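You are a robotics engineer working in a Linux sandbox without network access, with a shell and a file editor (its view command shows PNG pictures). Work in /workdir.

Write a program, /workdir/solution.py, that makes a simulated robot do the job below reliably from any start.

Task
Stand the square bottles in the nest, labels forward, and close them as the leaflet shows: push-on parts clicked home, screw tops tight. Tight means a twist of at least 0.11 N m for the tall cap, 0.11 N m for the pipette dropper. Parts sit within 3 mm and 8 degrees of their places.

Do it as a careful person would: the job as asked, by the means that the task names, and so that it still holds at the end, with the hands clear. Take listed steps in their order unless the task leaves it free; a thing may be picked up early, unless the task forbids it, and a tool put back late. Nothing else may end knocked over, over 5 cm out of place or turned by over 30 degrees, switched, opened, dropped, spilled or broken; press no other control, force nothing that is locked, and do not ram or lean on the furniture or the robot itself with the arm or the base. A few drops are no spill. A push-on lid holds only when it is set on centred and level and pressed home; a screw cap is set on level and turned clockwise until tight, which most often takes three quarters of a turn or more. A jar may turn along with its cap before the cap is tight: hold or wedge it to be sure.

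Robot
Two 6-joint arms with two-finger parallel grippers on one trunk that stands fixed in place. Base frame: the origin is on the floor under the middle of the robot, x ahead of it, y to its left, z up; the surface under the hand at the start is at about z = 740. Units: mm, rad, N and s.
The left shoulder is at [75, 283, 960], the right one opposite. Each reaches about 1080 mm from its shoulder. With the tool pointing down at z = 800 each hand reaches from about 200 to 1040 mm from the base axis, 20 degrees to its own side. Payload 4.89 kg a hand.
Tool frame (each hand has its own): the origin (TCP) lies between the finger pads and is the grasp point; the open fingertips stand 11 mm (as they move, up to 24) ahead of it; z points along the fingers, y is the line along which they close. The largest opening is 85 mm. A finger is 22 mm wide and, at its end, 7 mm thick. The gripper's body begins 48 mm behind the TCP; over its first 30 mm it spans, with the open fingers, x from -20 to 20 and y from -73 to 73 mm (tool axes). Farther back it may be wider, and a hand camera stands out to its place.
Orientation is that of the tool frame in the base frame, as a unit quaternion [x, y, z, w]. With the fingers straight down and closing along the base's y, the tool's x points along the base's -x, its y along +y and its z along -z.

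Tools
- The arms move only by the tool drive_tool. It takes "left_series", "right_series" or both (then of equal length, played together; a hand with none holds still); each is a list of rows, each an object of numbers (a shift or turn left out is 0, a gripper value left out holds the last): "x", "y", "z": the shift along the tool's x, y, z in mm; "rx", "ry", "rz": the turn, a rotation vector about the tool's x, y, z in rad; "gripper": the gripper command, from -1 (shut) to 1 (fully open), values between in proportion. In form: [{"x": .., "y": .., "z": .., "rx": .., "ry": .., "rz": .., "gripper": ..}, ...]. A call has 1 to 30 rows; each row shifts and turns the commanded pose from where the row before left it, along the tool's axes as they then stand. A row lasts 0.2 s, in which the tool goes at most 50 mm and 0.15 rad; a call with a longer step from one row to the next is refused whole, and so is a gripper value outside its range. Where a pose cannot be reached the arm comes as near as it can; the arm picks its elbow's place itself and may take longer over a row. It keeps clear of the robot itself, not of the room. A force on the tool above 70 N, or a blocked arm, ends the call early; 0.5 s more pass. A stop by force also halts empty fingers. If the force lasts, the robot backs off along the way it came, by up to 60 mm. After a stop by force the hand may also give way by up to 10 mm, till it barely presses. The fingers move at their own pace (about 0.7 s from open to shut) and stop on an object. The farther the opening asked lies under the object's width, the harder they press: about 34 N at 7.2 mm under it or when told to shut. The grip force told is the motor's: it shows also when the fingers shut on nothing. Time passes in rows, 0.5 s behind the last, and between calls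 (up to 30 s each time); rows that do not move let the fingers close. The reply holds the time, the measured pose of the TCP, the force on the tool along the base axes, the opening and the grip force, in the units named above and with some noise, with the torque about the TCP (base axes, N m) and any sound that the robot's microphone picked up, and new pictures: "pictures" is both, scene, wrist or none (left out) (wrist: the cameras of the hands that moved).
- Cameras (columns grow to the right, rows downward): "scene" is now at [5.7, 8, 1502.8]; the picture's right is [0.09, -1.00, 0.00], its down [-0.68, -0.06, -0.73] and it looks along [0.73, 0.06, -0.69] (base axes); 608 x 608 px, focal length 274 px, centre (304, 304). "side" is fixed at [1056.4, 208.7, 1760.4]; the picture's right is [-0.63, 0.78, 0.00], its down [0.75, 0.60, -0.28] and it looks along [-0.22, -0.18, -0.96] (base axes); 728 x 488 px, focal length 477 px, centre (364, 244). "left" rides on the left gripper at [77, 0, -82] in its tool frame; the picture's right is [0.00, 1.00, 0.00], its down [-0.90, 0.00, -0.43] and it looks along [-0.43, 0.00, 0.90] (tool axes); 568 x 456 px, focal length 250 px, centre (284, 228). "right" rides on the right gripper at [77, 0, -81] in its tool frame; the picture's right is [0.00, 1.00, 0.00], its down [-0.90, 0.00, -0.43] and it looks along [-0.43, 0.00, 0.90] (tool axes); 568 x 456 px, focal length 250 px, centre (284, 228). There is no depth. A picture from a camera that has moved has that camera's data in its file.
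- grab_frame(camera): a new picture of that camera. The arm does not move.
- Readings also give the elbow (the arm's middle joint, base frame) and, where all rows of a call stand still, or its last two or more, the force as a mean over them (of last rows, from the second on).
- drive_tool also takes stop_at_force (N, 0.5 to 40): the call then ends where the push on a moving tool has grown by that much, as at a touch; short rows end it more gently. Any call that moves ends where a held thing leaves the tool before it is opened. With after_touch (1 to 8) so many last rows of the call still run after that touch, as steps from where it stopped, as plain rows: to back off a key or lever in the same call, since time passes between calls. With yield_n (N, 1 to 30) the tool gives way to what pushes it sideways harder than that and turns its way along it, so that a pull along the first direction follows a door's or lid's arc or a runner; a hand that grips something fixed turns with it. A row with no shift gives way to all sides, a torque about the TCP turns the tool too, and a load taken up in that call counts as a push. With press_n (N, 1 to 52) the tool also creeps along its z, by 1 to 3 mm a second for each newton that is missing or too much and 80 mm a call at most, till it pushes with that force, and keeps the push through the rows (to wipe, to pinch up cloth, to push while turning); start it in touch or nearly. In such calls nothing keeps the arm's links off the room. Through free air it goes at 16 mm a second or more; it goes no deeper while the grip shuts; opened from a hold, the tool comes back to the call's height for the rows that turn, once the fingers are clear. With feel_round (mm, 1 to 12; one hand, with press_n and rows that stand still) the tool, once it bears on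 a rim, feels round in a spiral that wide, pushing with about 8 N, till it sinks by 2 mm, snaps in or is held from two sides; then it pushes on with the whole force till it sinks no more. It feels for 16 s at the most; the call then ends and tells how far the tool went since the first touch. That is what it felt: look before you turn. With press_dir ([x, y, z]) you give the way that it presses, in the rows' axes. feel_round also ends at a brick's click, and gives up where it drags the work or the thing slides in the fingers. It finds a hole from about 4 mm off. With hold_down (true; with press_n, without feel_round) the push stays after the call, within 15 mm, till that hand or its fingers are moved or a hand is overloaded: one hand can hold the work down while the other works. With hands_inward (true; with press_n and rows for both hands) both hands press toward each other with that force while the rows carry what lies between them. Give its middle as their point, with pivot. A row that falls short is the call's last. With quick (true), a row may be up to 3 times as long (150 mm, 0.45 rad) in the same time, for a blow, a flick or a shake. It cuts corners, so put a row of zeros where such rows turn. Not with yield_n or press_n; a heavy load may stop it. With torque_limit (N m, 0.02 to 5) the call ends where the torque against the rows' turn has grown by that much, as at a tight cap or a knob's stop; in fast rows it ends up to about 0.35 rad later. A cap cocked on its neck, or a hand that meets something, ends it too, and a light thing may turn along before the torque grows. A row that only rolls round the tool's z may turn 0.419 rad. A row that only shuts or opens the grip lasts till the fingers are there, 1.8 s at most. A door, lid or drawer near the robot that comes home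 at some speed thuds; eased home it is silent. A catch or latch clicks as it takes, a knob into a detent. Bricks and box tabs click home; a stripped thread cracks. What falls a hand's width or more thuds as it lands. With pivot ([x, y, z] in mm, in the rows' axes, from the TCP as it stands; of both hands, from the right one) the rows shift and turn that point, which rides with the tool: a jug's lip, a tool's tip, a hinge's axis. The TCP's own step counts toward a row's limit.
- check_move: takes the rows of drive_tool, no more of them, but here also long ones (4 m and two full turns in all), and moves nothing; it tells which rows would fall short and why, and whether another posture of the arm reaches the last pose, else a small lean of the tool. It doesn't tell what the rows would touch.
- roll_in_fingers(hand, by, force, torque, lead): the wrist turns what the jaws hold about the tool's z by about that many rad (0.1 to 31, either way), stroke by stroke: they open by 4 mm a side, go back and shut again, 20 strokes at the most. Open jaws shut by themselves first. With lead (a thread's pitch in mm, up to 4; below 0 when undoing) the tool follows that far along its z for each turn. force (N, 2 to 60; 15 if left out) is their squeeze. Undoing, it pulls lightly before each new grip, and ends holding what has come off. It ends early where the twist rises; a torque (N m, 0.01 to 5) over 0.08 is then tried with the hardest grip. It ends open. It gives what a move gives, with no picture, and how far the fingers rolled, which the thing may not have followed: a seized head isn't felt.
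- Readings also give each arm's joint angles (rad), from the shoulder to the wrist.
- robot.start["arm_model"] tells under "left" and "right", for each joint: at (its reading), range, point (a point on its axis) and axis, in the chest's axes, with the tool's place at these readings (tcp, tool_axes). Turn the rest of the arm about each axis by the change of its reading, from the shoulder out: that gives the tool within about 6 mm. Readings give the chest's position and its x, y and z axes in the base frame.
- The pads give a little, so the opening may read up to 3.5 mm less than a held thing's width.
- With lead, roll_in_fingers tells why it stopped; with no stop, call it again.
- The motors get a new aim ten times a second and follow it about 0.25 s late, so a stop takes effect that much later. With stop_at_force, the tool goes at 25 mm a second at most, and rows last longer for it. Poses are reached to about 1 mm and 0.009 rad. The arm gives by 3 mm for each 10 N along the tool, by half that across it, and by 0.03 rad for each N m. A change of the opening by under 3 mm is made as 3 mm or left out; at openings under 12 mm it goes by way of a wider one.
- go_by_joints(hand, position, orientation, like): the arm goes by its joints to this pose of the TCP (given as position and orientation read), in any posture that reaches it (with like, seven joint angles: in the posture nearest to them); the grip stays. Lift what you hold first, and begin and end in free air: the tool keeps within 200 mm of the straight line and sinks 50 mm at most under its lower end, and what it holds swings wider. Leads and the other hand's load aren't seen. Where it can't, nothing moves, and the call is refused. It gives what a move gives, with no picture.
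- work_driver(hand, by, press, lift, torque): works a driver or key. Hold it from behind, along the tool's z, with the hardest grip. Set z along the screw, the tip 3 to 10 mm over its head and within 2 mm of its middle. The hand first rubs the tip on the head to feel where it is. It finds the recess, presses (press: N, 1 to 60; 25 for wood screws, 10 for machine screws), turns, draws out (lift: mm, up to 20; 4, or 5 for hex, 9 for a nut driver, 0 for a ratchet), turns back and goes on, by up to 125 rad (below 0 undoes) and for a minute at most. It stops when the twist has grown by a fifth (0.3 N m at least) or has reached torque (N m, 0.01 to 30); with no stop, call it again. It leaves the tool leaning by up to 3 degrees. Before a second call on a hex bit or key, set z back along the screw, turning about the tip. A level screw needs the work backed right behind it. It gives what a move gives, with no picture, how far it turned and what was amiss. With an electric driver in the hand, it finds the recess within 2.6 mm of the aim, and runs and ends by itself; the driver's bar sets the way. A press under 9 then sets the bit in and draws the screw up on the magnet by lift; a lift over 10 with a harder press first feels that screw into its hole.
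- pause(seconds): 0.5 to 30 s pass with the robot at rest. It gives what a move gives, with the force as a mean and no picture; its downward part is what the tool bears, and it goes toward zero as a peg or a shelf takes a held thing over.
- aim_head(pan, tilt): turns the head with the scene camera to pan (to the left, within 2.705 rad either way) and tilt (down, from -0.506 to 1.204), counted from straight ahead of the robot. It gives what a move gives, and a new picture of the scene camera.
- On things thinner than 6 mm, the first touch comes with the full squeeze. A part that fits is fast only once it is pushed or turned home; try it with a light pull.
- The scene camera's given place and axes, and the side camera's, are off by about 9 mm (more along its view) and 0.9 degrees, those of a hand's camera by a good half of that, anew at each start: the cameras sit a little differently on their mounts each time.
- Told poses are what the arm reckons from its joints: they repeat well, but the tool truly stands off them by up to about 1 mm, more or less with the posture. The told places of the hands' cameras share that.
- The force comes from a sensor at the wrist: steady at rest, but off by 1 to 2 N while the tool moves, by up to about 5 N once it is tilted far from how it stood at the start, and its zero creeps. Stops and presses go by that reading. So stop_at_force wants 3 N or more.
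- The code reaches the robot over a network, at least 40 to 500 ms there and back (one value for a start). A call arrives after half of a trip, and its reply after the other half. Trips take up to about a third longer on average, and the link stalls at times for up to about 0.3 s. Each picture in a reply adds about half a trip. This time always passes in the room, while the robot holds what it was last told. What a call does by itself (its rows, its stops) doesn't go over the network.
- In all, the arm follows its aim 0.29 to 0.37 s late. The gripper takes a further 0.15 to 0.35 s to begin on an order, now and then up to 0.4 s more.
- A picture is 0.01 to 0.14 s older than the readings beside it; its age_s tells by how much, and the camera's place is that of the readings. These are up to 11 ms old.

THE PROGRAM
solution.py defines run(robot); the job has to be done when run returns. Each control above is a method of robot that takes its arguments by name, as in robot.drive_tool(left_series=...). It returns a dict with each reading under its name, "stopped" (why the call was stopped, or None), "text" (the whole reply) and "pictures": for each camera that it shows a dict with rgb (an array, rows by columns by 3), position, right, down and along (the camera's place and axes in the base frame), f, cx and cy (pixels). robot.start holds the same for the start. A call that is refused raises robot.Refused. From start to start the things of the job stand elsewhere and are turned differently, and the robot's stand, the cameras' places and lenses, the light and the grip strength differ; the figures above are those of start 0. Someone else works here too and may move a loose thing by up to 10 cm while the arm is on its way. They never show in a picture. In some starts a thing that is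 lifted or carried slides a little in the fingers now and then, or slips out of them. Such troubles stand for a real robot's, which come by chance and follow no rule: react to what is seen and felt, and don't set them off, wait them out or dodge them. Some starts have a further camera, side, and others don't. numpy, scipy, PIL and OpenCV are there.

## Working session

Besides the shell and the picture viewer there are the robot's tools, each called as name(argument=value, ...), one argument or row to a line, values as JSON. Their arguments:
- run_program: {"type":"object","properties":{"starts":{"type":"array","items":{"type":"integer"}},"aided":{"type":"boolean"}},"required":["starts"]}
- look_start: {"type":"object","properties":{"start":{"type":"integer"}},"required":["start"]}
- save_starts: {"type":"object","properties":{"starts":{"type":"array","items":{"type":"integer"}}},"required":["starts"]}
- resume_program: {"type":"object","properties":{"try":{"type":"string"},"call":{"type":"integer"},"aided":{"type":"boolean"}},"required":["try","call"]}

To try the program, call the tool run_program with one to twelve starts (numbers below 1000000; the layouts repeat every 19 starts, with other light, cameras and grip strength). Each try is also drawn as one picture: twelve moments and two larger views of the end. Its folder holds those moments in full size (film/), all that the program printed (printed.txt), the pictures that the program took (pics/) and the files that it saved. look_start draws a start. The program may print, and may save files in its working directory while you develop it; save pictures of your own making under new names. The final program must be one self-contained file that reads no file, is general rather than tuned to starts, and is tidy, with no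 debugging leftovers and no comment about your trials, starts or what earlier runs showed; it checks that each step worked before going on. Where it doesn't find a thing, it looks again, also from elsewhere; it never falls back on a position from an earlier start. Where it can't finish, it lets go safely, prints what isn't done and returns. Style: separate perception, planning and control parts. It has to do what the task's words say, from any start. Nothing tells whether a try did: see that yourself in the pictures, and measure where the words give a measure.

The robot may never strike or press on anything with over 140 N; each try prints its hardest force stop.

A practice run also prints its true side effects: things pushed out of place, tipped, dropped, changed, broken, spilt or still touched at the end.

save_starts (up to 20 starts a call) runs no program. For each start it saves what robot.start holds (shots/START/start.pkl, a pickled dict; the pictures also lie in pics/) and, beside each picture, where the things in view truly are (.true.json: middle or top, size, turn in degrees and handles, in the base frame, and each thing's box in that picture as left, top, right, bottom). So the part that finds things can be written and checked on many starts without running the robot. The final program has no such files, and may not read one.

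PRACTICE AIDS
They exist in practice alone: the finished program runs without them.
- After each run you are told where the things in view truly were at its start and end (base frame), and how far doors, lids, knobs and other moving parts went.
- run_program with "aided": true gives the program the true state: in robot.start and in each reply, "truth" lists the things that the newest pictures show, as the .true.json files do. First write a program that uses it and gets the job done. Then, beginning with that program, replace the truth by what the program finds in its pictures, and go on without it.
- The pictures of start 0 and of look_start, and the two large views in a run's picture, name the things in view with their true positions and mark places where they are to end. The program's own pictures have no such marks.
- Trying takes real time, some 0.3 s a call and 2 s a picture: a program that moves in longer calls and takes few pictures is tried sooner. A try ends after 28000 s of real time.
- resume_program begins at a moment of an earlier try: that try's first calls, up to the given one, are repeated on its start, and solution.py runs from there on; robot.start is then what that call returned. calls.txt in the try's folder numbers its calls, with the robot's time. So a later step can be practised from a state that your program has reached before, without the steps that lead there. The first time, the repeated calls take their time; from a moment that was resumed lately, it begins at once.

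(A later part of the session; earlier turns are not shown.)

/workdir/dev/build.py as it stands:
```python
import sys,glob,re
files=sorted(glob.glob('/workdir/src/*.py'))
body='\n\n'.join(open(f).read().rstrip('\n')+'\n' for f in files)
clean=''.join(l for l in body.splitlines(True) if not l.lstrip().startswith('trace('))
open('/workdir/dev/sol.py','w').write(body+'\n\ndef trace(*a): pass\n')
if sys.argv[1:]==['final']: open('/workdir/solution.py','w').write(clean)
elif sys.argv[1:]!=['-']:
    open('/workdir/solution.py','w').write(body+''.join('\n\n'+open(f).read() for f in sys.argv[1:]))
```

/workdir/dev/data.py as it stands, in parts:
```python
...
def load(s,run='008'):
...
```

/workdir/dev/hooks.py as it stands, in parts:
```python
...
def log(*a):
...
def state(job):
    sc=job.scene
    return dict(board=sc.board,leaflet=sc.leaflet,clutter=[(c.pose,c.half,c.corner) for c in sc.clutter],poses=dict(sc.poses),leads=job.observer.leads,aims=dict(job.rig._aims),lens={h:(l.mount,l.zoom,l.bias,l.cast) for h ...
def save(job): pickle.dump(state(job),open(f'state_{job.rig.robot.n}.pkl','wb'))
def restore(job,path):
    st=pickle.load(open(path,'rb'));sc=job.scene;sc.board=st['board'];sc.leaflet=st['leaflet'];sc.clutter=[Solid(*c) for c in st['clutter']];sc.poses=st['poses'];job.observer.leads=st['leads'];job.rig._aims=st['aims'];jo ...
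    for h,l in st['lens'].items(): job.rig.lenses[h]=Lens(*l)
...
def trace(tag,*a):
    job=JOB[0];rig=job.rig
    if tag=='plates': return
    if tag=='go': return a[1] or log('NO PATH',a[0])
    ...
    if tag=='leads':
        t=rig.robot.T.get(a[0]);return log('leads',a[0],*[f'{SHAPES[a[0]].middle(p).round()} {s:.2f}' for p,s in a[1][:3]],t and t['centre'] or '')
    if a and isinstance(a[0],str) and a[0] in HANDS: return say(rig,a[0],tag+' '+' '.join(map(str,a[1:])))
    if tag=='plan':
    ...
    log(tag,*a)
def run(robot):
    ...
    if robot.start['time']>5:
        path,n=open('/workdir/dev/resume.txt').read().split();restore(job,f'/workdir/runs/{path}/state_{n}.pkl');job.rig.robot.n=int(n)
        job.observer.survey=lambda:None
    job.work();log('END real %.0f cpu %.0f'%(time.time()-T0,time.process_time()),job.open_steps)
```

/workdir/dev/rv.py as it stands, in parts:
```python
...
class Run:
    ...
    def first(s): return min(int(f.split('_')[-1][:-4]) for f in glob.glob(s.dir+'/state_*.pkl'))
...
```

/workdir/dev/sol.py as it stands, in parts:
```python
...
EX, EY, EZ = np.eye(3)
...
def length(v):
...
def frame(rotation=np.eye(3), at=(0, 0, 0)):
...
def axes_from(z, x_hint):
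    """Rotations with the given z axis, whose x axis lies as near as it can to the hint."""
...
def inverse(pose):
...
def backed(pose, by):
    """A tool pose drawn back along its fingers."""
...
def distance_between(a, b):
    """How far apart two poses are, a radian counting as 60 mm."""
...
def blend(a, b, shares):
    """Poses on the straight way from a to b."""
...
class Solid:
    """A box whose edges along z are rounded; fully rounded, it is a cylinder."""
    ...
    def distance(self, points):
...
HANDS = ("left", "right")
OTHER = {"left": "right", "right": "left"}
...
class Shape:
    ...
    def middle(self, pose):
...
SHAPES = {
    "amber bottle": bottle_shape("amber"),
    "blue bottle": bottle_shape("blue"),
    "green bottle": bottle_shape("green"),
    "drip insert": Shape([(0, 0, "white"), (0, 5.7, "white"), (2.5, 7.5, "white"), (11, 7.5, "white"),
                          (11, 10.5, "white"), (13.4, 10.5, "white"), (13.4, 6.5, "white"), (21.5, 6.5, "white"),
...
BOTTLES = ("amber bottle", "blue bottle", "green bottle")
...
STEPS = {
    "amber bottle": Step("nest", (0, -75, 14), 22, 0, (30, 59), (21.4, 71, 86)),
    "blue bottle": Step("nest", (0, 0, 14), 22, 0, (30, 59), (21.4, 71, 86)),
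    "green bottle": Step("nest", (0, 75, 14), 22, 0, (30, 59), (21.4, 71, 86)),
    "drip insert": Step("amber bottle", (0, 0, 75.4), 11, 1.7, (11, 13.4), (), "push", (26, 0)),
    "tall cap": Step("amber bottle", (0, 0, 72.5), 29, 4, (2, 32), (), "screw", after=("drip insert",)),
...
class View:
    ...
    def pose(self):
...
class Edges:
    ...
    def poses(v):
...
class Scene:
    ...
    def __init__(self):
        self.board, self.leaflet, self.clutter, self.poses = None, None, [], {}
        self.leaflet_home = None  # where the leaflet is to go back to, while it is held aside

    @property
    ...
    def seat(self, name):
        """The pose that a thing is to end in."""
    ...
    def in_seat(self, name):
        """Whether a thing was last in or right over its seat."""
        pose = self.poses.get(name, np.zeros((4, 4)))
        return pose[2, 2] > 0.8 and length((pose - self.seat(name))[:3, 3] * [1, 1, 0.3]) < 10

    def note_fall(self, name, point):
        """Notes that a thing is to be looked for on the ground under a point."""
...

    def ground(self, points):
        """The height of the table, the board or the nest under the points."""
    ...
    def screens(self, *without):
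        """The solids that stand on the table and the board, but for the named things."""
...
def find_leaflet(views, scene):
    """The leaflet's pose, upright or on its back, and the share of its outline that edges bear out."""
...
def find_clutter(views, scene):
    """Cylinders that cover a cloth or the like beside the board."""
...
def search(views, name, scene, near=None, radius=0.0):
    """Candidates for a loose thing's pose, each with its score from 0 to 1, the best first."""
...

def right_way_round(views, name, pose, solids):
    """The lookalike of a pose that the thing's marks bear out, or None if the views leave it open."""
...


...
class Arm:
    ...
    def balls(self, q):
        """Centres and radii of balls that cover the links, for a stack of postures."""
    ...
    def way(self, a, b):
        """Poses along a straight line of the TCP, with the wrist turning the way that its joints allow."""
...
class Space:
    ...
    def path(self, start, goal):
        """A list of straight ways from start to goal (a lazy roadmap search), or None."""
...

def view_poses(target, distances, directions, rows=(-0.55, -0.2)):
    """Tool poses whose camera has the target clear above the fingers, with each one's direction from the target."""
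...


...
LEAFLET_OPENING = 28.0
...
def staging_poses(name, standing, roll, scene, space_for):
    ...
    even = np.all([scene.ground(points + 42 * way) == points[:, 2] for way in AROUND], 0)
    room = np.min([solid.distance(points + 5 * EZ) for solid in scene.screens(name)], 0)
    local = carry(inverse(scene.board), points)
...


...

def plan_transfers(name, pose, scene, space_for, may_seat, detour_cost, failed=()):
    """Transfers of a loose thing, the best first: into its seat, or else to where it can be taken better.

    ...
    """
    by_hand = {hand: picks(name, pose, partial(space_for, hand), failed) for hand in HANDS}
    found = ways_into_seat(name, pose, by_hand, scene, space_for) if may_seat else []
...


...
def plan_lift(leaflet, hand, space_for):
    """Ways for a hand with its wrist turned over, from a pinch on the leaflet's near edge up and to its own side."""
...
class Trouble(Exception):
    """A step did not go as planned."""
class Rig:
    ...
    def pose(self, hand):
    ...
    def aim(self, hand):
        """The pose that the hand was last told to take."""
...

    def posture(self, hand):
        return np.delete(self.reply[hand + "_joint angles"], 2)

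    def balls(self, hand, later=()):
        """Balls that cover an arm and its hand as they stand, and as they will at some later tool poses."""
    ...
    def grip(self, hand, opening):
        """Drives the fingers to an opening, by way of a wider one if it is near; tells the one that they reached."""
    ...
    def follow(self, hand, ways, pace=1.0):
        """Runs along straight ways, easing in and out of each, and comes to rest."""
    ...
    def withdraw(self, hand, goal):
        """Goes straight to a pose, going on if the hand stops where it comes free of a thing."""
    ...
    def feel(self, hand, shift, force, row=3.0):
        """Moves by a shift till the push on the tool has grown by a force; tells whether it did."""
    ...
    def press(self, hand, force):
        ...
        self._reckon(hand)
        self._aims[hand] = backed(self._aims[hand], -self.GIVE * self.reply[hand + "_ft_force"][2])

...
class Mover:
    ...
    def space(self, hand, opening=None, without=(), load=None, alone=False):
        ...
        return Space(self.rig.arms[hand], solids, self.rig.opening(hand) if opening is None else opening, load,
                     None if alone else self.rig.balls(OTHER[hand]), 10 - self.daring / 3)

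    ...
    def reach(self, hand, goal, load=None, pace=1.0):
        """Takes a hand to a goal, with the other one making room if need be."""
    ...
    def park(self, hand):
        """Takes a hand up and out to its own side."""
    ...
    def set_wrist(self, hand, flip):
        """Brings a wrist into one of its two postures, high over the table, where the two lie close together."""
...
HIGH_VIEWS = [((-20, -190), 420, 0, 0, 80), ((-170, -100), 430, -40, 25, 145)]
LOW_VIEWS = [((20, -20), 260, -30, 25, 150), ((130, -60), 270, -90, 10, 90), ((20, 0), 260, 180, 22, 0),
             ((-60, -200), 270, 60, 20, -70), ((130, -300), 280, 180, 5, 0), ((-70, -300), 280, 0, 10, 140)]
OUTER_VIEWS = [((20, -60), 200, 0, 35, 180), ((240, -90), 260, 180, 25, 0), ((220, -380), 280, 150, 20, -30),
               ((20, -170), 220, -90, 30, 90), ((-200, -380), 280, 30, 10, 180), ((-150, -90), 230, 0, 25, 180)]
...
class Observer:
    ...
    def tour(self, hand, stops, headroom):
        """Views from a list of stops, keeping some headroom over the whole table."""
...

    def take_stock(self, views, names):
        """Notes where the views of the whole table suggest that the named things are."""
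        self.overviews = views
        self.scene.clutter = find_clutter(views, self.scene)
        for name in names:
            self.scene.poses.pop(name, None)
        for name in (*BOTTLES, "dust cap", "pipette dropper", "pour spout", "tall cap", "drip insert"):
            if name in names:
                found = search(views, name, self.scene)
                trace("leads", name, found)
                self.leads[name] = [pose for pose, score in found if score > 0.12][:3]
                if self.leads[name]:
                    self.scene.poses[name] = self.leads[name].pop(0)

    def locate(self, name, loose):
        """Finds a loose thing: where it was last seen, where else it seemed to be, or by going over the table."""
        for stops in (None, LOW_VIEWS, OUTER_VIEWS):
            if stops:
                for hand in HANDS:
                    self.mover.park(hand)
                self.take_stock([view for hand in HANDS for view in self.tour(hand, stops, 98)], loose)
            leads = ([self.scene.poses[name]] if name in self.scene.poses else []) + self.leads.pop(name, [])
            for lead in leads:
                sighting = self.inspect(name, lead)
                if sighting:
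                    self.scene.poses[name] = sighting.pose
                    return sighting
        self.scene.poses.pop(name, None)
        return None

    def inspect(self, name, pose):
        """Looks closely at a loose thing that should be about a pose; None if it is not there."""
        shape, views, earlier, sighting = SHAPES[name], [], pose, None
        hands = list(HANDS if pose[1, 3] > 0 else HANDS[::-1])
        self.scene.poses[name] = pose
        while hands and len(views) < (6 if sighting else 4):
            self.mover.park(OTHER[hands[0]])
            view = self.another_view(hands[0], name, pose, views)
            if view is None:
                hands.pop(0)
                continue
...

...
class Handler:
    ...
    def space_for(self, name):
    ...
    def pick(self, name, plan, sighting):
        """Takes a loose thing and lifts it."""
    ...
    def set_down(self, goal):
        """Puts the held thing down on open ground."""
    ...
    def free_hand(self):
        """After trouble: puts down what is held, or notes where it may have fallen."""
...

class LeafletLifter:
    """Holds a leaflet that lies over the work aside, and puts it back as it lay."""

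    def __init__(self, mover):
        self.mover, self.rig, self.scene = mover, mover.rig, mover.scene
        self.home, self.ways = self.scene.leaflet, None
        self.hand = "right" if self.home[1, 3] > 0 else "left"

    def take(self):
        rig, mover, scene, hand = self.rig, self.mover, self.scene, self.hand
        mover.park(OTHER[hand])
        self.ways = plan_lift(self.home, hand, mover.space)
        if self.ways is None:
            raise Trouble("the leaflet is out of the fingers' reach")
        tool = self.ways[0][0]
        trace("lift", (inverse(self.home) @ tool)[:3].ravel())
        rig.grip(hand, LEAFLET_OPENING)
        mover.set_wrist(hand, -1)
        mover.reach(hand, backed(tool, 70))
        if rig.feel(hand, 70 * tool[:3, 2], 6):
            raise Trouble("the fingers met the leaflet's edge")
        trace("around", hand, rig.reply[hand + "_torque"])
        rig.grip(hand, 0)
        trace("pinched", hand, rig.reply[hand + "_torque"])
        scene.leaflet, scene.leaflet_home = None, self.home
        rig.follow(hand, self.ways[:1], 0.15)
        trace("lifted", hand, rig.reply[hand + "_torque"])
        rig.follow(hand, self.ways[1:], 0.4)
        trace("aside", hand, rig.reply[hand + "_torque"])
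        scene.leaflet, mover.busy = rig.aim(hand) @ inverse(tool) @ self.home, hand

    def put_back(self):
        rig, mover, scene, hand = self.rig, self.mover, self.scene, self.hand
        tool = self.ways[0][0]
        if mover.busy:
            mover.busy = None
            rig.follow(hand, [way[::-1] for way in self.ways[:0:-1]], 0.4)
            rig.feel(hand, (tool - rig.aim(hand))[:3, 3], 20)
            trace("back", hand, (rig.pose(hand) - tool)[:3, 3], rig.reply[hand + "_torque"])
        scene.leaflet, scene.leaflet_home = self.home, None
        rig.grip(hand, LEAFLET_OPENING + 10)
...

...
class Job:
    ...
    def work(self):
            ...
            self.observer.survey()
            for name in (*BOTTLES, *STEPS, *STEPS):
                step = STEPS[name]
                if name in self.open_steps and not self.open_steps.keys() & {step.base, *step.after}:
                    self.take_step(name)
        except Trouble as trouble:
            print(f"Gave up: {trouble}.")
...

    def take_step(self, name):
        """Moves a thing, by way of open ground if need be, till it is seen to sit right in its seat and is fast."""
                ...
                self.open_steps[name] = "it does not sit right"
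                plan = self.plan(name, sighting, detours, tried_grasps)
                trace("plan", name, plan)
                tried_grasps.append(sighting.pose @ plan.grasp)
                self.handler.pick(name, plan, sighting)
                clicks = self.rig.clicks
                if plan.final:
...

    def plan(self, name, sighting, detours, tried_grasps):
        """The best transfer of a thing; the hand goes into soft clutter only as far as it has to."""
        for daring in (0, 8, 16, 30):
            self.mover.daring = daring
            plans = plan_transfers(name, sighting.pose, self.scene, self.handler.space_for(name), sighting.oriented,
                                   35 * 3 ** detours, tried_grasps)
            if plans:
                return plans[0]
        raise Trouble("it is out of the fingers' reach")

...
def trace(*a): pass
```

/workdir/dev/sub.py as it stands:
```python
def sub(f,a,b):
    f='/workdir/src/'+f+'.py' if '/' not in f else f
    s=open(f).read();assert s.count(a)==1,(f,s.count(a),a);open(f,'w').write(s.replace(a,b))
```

```bash
cd /workdir && cat > /tmp/e1.py <<'EOF'
import sys; sys.path.insert(0,'/workdir/dev')
from sub import sub
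sub('c4_search','''        self.leaflet_home = None  # where the leaflet is to go back to, while it is held aside
''','''        self.covered = []  # the room over ground that a fallen leaflet covers when it is in its place
''')
sub('c4_search','''    def note_fall(self''','''    def is_covered(self, name, pose):
        return any(room.distance(SHAPES[name].middle(pose)) < 25 for room in self.covered)

    def note_fall(self''')
sub('c4_search','''def right_way_round(''','''def find_leads(views, names, scene):
    """For each of the named things, the few poses that views of the whole table suggest, the best first."""
    scene, leads = copy.copy(scene), {}
    scene.poses = {name: pose for name, pose in scene.poses.items() if name not in names}
    for name in (*BOTTLES, "dust cap", "pipette dropper", "pour spout", "tall cap", "drip insert"):
        if name in names:
            found = search(views, name, scene)
            trace("leads", name, found)
            leads[name] = [pose for pose, score in found if score > 0.12][:3]
            if leads[name]:
                scene.poses[name] = leads[name][0]
    return leads


def right_way_round(''')
sub('d2_grasps','for solid in scene.screens(name)], 0)','for solid in scene.screens(name) + scene.covered], 0)')
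sub('d2_grasps','def plan_transfers(name, pose, scene, space_for, may_seat, detour_cost, failed=()):','def plan_transfers(name, pose, hands, scene, space_for, may_seat, detour_cost, failed):')
sub('d2_grasps','partial(space_for, hand), failed) for hand in HANDS}','partial(space_for, hand), failed) for hand in hands}')
s=open('/workdir/src/f1_observer.py').read()
a=s.index('    def take_stock(');b=s.index('    def inspect(')
s=s[:a]+'''    def take_stock(self, views, names):
        """Notes where the views of the whole table suggest that the named things are."""
        self.overviews = views
        self.scene.clutter = find_clutter(views, self.scene)
        for name, leads in find_leads(views, names, self.scene).items():
            self._note_leads(name, leads)

    def _note_leads(self, name, leads):
        self.scene.poses.pop(name, None)
        self.leads[name] = leads[1:]
        if leads:
            self.scene.poses[name] = leads[0]

    def _leads(self, name):
        return ([self.scene.poses[name]] if name in self.scene.poses else []) + self.leads.get(name, [])

    def _follow_leads(self, name, leads):
        """Looks closely at one lead after the other till the thing is seen."""
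        sighting = next(filter(None, (self.inspect(name, lead) for lead in leads)), None)
        self._note_leads(name, [sighting.pose] if sighting else [])
        return sighting

    def locate(self, name, loose):
        """Finds a loose thing: where it was last seen, where else it seemed to be, or by going over the table."""
        sighting = self._follow_leads(name, self._leads(name))
        for stops in (LOW_VIEWS, OUTER_VIEWS):
            if sighting is None:
                for hand in HANDS:
                    self.mover.park(hand)
                self.take_stock([view for hand in HANDS for view in self.tour(hand, stops, 98)], loose)
                sighting = self._follow_leads(name, self._leads(name))
        return sighting

    def find_covered(self, hand, loose):
        """While the leaflet is held aside, finds the loose things that lay under it; gives their sightings."""
        sightings = {}
        for name, leads in find_leads(self.tour(hand, LOW_VIEWS, 98), loose, self.scene).items():
            in_the_open = [lead for lead in self._leads(name) + leads if not self.scene.is_covered(name, lead)]
            sighting = self._follow_leads(name, [lead for lead in leads if self.scene.is_covered(name, lead)])
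            if sighting:
                sightings[name] = sighting
            else:
                self._note_leads(name, in_the_open)
        return sightings

    def find_leaflet_again(self):
        leaflet, support = find_leaflet([view for hand in HANDS for view in self.tour(hand, HIGH_VIEWS, 270)], self.scene)
        trace("leaflet", leaflet[:3, 3], support)
        if support > 0.3:
            self.scene.leaflet = leaflet

'''+s[b:]
open('/workdir/src/f1_observer.py','w').write(s)
open('/workdir/src/f3_leaflet.py','w').write('''class LeafletLifter:
    """Holds a leaflet that lies over the work aside, and puts it back as it lay."""

    def __init__(self, mover):
        self.mover, self.rig, self.scene = mover, mover.rig, mover.scene
        self.home, self.trail = self.scene.leaflet, []
        self.hand = "right" if self.home[1, 3] > 0 else "left"

    def take(self):
        rig, mover, scene, hand = self.rig, self.mover, self.scene, self.hand
        mover.park(OTHER[hand])
        ways = plan_lift(self.home, hand, mover.space)
        if ways is None:
            raise Trouble("the leaflet is out of the fingers' reach")
        tool = ways[0][0]
        trace("lift", (inverse(self.home) @ tool)[:3].ravel())
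        rig.grip(hand, LEAFLET_OPENING)
        mover.set_wrist(hand, -1)
        mover.reach(hand, backed(tool, 70))
        self.trail = [blend(backed(tool, 70), tool, np.linspace(0, 1, 8))]
        if rig.feel(hand, 70 * tool[:3, 2], 6):
            raise Trouble("the fingers met the leaflet's edge")
        trace("around", hand, rig.reply[hand + "_torque"])
        unladen = rig.lifting(hand)
        rig.grip(hand, 0)
        trace("pinched", hand, rig.reply[hand + "_torque"])
        self.trail += ways
        rig.follow(hand, ways[:1], 0.15)
        trace("lifted", hand, rig.reply[hand + "_torque"])
        if rig.lifting(hand) < unladen + 1:
            raise Trouble("the leaflet did not come up")
        rig.follow(hand, ways[1:], 0.4)
        trace("aside", hand, rig.reply[hand + "_torque"])
        scene.leaflet, mover.busy = rig.aim(hand) @ inverse(tool) @ self.home, hand
        scene.covered = [Solid(frame(axes_from(EZ, self.home[:3, 0]), self.home[:3, 3]), (172, 255, 400), 40)]

    def put_back(self):
        """Retraces as much of the way as the hand has come."""
        rig, mover, hand = self.rig, self.mover, self.hand
        mover.park(OTHER[hand])
        self.scene.leaflet, mover.busy = self.home, None
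        ways = way_back(self.trail, rig.aim(hand)) if self.trail else []
        if len(ways) > 2:
            rig.follow(hand, ways[:-2], 0.4)
        if len(ways) > 1:
            rig.feel(hand, (ways[-1][0] - rig.aim(hand))[:3, 3], 12)
            trace("back", hand, (rig.pose(hand) - ways[-1][0])[:3, 3], rig.reply[hand + "_torque"])
        if ways:
            rig.grip(hand, LEAFLET_OPENING + 10)
            rig.withdraw(hand, ways[-1][-1])
        self.trail = []
        mover.set_wrist(hand, 1)
        mover.park(hand)
''')
sub('d1_paths','''def view_poses(''','''def way_back(ways, pose):
    """The ways that lead back to the start of a path from a pose on it."""
    gaps = [distance_between(pose, way) for way in ways]
    last = int(np.argmin([gap.min() for gap in gaps]))
    return [way[::-1] for way in [*ways[:last], ways[last][:max(gaps[last].argmin(), 1) + 1]]][::-1]


def view_poses(''')
sub('g_job','''            for name in (*BOTTLES, *STEPS, *STEPS):
                step = STEPS[name]
                if name in self.open_steps and not self.open_steps.keys() & {step.base, *step.after}:
                    self.take_step(name)
''','''            for names in ((*BOTTLES, *STEPS), STEPS):
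                self.uncover()
                for name in names:
                    if name in self.open_steps and not self.open_steps.keys() & {STEPS[name].base, *STEPS[name].after}:
                        self.take_step(name)
''')
sub('g_job','''    def take_step(self''','''    def uncover(self):
        """If the leaflet has fallen over the work, holds it aside and brings what lay under it to open ground."""
        loose = [name for name in self.open_steps if not self.scene.in_seat(name)]
        if not loose or self.scene.leaflet is None or self.scene.leaflet[2, 0] < 0:
            return
        trace("begin", "uncover")
        lifter = LeafletLifter(self.mover)
        try:
            lifter.take()
            for name, sighting in self.observer.find_covered(OTHER[lifter.hand], loose).items():
                self.bring_out(name, sighting)
        except Trouble as trouble:
            trace("trouble", trouble)
            print(f"Not all that lies under the leaflet was brought out: {trouble}.")
        self.mover.daring = 0
        try:
            lifter.put_back()
        except Trouble as trouble:
            trace("trouble", trouble)
            lifter.put_back()
        self.observer.find_leaflet_again()

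    def bring_out(self, name, sighting):
        """Moves a thing from the leaflet's place to open ground."""
        tried_grasps = []
        for _ in range(5):
            if sighting is None or not self.scene.is_covered(name, sighting.pose):
                return
            try:
                return self.handler.set_down(self.take(name, replace(sighting, oriented=False), 0, tried_grasps).goal)
            except Trouble as trouble:
                trace("trouble", trouble)
                self.handler.free_hand()
                sighting = self.observer.inspect(name, self.scene.poses[name])

    def take_step(self''')
sub('g_job','''                plan = self.plan(name, sighting, detours, tried_grasps)
                trace("plan", name, plan)
                tried_grasps.append(sighting.pose @ plan.grasp)
                self.handler.pick(name, plan, sighting)
''','''                plan = self.take(name, sighting, detours, tried_grasps)
''')
sub('g_job','''    def plan(self, name, sighting, detours, tried_grasps):
        """The best transfer of a thing; the hand goes into soft clutter only as far as it has to."""
        for daring in (0, 8, 16, 30):
            self.mover.daring = daring
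            plans = plan_transfers(name, sighting.pose, self.scene, self.handler.space_for(name), sighting.oriented,
                                   35 * 3 ** detours, tried_grasps)
            if plans:
                return plans[0]
''','''    def take(self, name, sighting, detours, tried_grasps):
        """Picks a thing up for its best transfer, and gives that. The hand goes into soft clutter only if it must."""
        hands = [hand for hand in HANDS if hand != self.mover.busy]
        for daring in (0, 8, 16, 30):
            self.mover.daring = daring
            plans = plan_transfers(name, sighting.pose, hands, self.scene, self.handler.space_for(name),
                                   sighting.oriented, 35 * 3 ** detours, tried_grasps)
            if plans:
                trace("plan", name, plans[0])
                tried_grasps.append(sighting.pose @ plans[0].grasp)
                self.handler.pick(name, plans[0], sighting)
                return plans[0]
''')
sub('c4_search','''        pose = self.poses.get(name, np.zeros((4, 4)))
        return pose[2, 2] > 0.8 and length((pose - self.seat(name))[:3, 3] * [1, 1, 0.3]) < 10
''','''        if not {name, STEPS[name].base} <= {"nest", *self.poses}:
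            return False
        return self.poses[name][2, 2] > 0.8 and length((self.poses[name] - self.seat(name))[:3, 3] * [1, 1, 0.3]) < 10
''')
sub('e_control','''None if alone else self.rig.balls(OTHER[hand])''','''None if alone and not self.busy else self.rig.balls(OTHER[hand])''')
h='/workdir/dev/hooks.py'
sub(h,"more={k:getattr(job,k) for k in ('leaflet_home',) if hasattr(job,k)})","covered=[(c.pose,c.half,c.corner) for c in sc.covered])")
sub(h,"job.__dict__.update(st['more'])","sc.covered=[Solid(*c) for c in st.get('covered',[])]")
sub(h,"        job.observer.survey=lambda:None\n","""        job.observer.survey=lambda:None
        if job.scene.covered: job.uncover=lambda:job.__dict__.pop('uncover')
""")
sub(h,"    if a and isinstance(a[0],str) and a[0] in HANDS:","""    if tag in ('around','lifted','aside','back','leaflet','held long'):
        rig.robot.aim_head(pan=0.0,tilt=0.75);t=rig.robot.T.get('closure trial leaflet');t and log('  true leaflet',t['centre'],t['yaw'],t['tilt'])
    if a and isinstance(a[0],str) and a[0] in HANDS:""")
EOF
python3 /tmp/e1.py && python3 dev/build.py dev/hooks.py && python3 -c "import ast;ast.parse(open('solution.py').read())"; awk 'length>120{print FILENAME": "FNR}' src/*; grep -n "plan_transfers" dev/*.py | grep -v sol.py | cut -c1-220; cat dev/t7.py
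```

```text
src/f1_observer.py: 155
dev/t7.py:11:            pl=plan_transfers(name,P,sc,sf,True,35*3**k)
from data import *
import sys
G=pickle.load(open('dev/gt.pkl','rb'))
for s in map(int,sys.argv[1:]):
    V,lens,T,S,B=calibrated(s);sc=Scene();sc.board=B;sc.poses={n:levelled(n,G[s,n][0]) for n in SHAPES if (s,n) in G};lf=T['closure trial leaflet']
    sc.leaflet=frame(spin(EZ,lf['yaw']-90),[*lf['centre'][:2],740])@LEAFLET_UPRIGHT
    arms={h:Arm(h,S) for h in HANDS};out=[]
    for name in STEPS:
        P=sc.poses[name];sf=lambda h,o:Space(arms[h],sc.obstacles(name),o);t=time.time();o=name[:4]
        for k in range(3):
            pl=plan_transfers(name,P,sc,sf,True,35*3**k)
            if not pl: o+=' NONE';break
            p=pl[0];o+=' %s%s%.0f/w%.0f'%(p.hand[0],'F' if p.final else 's',p.cost,p.width);P=levelled(name,p.goal)
            if p.final: break
        sc.poses[name]=sc.seat(name);st=STEPS[name]
        if st.fastening:
            z,op=(st.ledge[0]+24,st.ledge[1]) if st.ledge else (st.band[1]+6.5,41)
            o+=' top'+'/'.join('%.0f'%(poses_from_above(carry(sc.poses[name],z*EZ),sf(h,op),not st.ledge)+[(0,999)])[0][1] for h in HANDS)
        out.append(o+' %.0fs'%(time.time()-t))
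    print(s,' | '.join(out),flush=True)
```

```bash
cd /workdir && grep -n "def uncover\|def find_covered\|def way_back\|def find_leads" src/* && cat > /tmp/e2.py <<'EOF'
import sys; sys.path.insert(0,'/workdir/dev')
from sub import sub
sub('e_control','''    def posture(self, hand):''','''    def load(self, hand):
        """The downward force on the tool."""
        return -self.reply[hand + "_ft_force"][2]

    def posture(self, hand):''')
sub('e_control','-self.GIVE * self.reply[hand + "_ft_force"][2])','self.GIVE * self.load(hand))')
sub('f3_leaflet','unladen = rig.lifting(hand)','unladen = rig.load(hand)')
sub('f3_leaflet','if rig.lifting(hand) <','if rig.load(hand) <')
sub('f1_observer','''        leaflet, support = find_leaflet([view for hand in HANDS for view in self.tour(hand, HIGH_VIEWS, 270)], self.scene)
''','''        views = [view for hand in HANDS for view in self.tour(hand, HIGH_VIEWS, 270)]
        leaflet, support = find_leaflet(views, self.scene)
''')
sub('/workdir/dev/t7.py','plan_transfers(name,P,sc,sf,True,35*3**k)','plan_transfers(name,P,HANDS,sc,sf,True,35*3**k,[])')
EOF
python3 /tmp/e2.py && python3 dev/build.py dev/hooks.py && python3 -c "import solution"; cat src/g_job.py | sed -n 1,110p
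```

```text
src/c4_search.py:248:def find_leads(views, names, scene):
src/d1_paths.py:210:def way_back(ways, pose):
src/f1_observer.py:142:    def find_covered(self, hand, loose):
src/g_job.py:34:    def uncover(self):
# ======================================================================================================
# The job
# ======================================================================================================

class Job:
    """Takes the steps in their order, checks each and tries it again if need be."""

    ATTEMPTS = 11

    def __init__(self, robot):
        self.rig, self.scene = Rig(robot), Scene()
        self.mover = Mover(self.rig, self.scene)
        self.observer = Observer(self.mover)
        self.handler = Handler(self.observer)
        self.open_steps = dict.fromkeys(STEPS, "it was not begun")

    def work(self):
        try:
            self.observer.survey()
            for names in ((*BOTTLES, *STEPS), STEPS):
                self.uncover()
                for name in names:
                    if name in self.open_steps and not self.open_steps.keys() & {STEPS[name].base, *STEPS[name].after}:
                        self.take_step(name)
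        except Trouble as trouble:
            print(f"Gave up: {trouble}.")
        finally:
            self.clear_hands()
        for name, reason in self.open_steps.items():
            print(f"Not done: the {name}; {reason}.")
        if not self.open_steps:
            print("All three bottles stand in the nest and are closed.")

    def uncover(self):
        """If the leaflet has fallen over the work, holds it aside and brings what lay under it to open ground."""
        loose = [name for name in self.open_steps if not self.scene.in_seat(name)]
        if not loose or self.scene.leaflet is None or self.scene.leaflet[2, 0] < 0:
            return
        trace("begin", "uncover")
        lifter = LeafletLifter(self.mover)
        try:
            lifter.take()
            for name, sighting in self.observer.find_covered(OTHER[lifter.hand], loose).items():
                self.bring_out(name, sighting)
        except Trouble as trouble:
            trace("trouble", trouble)
            print(f"Not all that lies under the leaflet was brought out: {trouble}.")
        self.mover.daring = 0
        try:
            lifter.put_back()
        except Trouble as trouble:
            trace("trouble", trouble)
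            lifter.put_back()
        self.observer.find_leaflet_again()

    def bring_out(self, name, sighting):
        """Moves a thing from the leaflet's place to open ground."""
        tried_grasps = []
        for _ in range(5):
            if sighting is None or not self.scene.is_covered(name, sighting.pose):
                return
            try:
                return self.handler.set_down(self.take(name, replace(sighting, oriented=False), 0, tried_grasps).goal)
            except Trouble as trouble:
                trace("trouble", trouble)
                self.handler.free_hand()
                sighting = self.observer.inspect(name, self.scene.poses[name])

    def take_step(self, name):
        """Moves a thing, by way of open ground if need be, till it is seen to sit right in its seat and is fast."""
        tried_grasps, detours, clicks = [], 0, self.rig.clicks
        for _ in range(self.ATTEMPTS):
            trace("begin", name)
            self.mover.daring = 0
            try:
                if self.scene.in_seat(name):
                    sighting = self.secure(name, clicks)
                    if sighting is None:
                        del self.open_steps[name]
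                        return
                else:
                    sighting = self.observer.locate(name, self.open_steps)
                    if sighting is None:
                        self.open_steps[name] = "it was not found"
                        return
                self.open_steps[name] = "it does not sit right"
                plan = self.take(name, sighting, detours, tried_grasps)
                clicks = self.rig.clicks
                if plan.final:
                    self.handler.set_in(plan.goal)
                else:
                    self.handler.set_down(plan.goal)
                    detours += 1
            except Trouble as trouble:
                trace("trouble", trouble)
                self.open_steps[name] = str(trouble)
                self.handler.free_hand()

    def take(self, name, sighting, detours, tried_grasps):
        """Picks a thing up for its best transfer, and gives that. The hand goes into soft clutter only if it must."""
        hands = [hand for hand in HANDS if hand != self.mover.busy]
        for daring in (0, 8, 16, 30):
            self.mover.daring = daring
            plans = plan_transfers(name, sighting.pose, hands, self.scene, self.handler.space_for(name),
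                                   sighting.oriented, 35 * 3 ** detours, tried_grasps)
            if plans:
                trace("plan", name, plans[0])
                tried_grasps.append(sighting.pose @ plans[0].grasp)
                self.handler.pick(name, plans[0], sighting)
                return plans[0]
```

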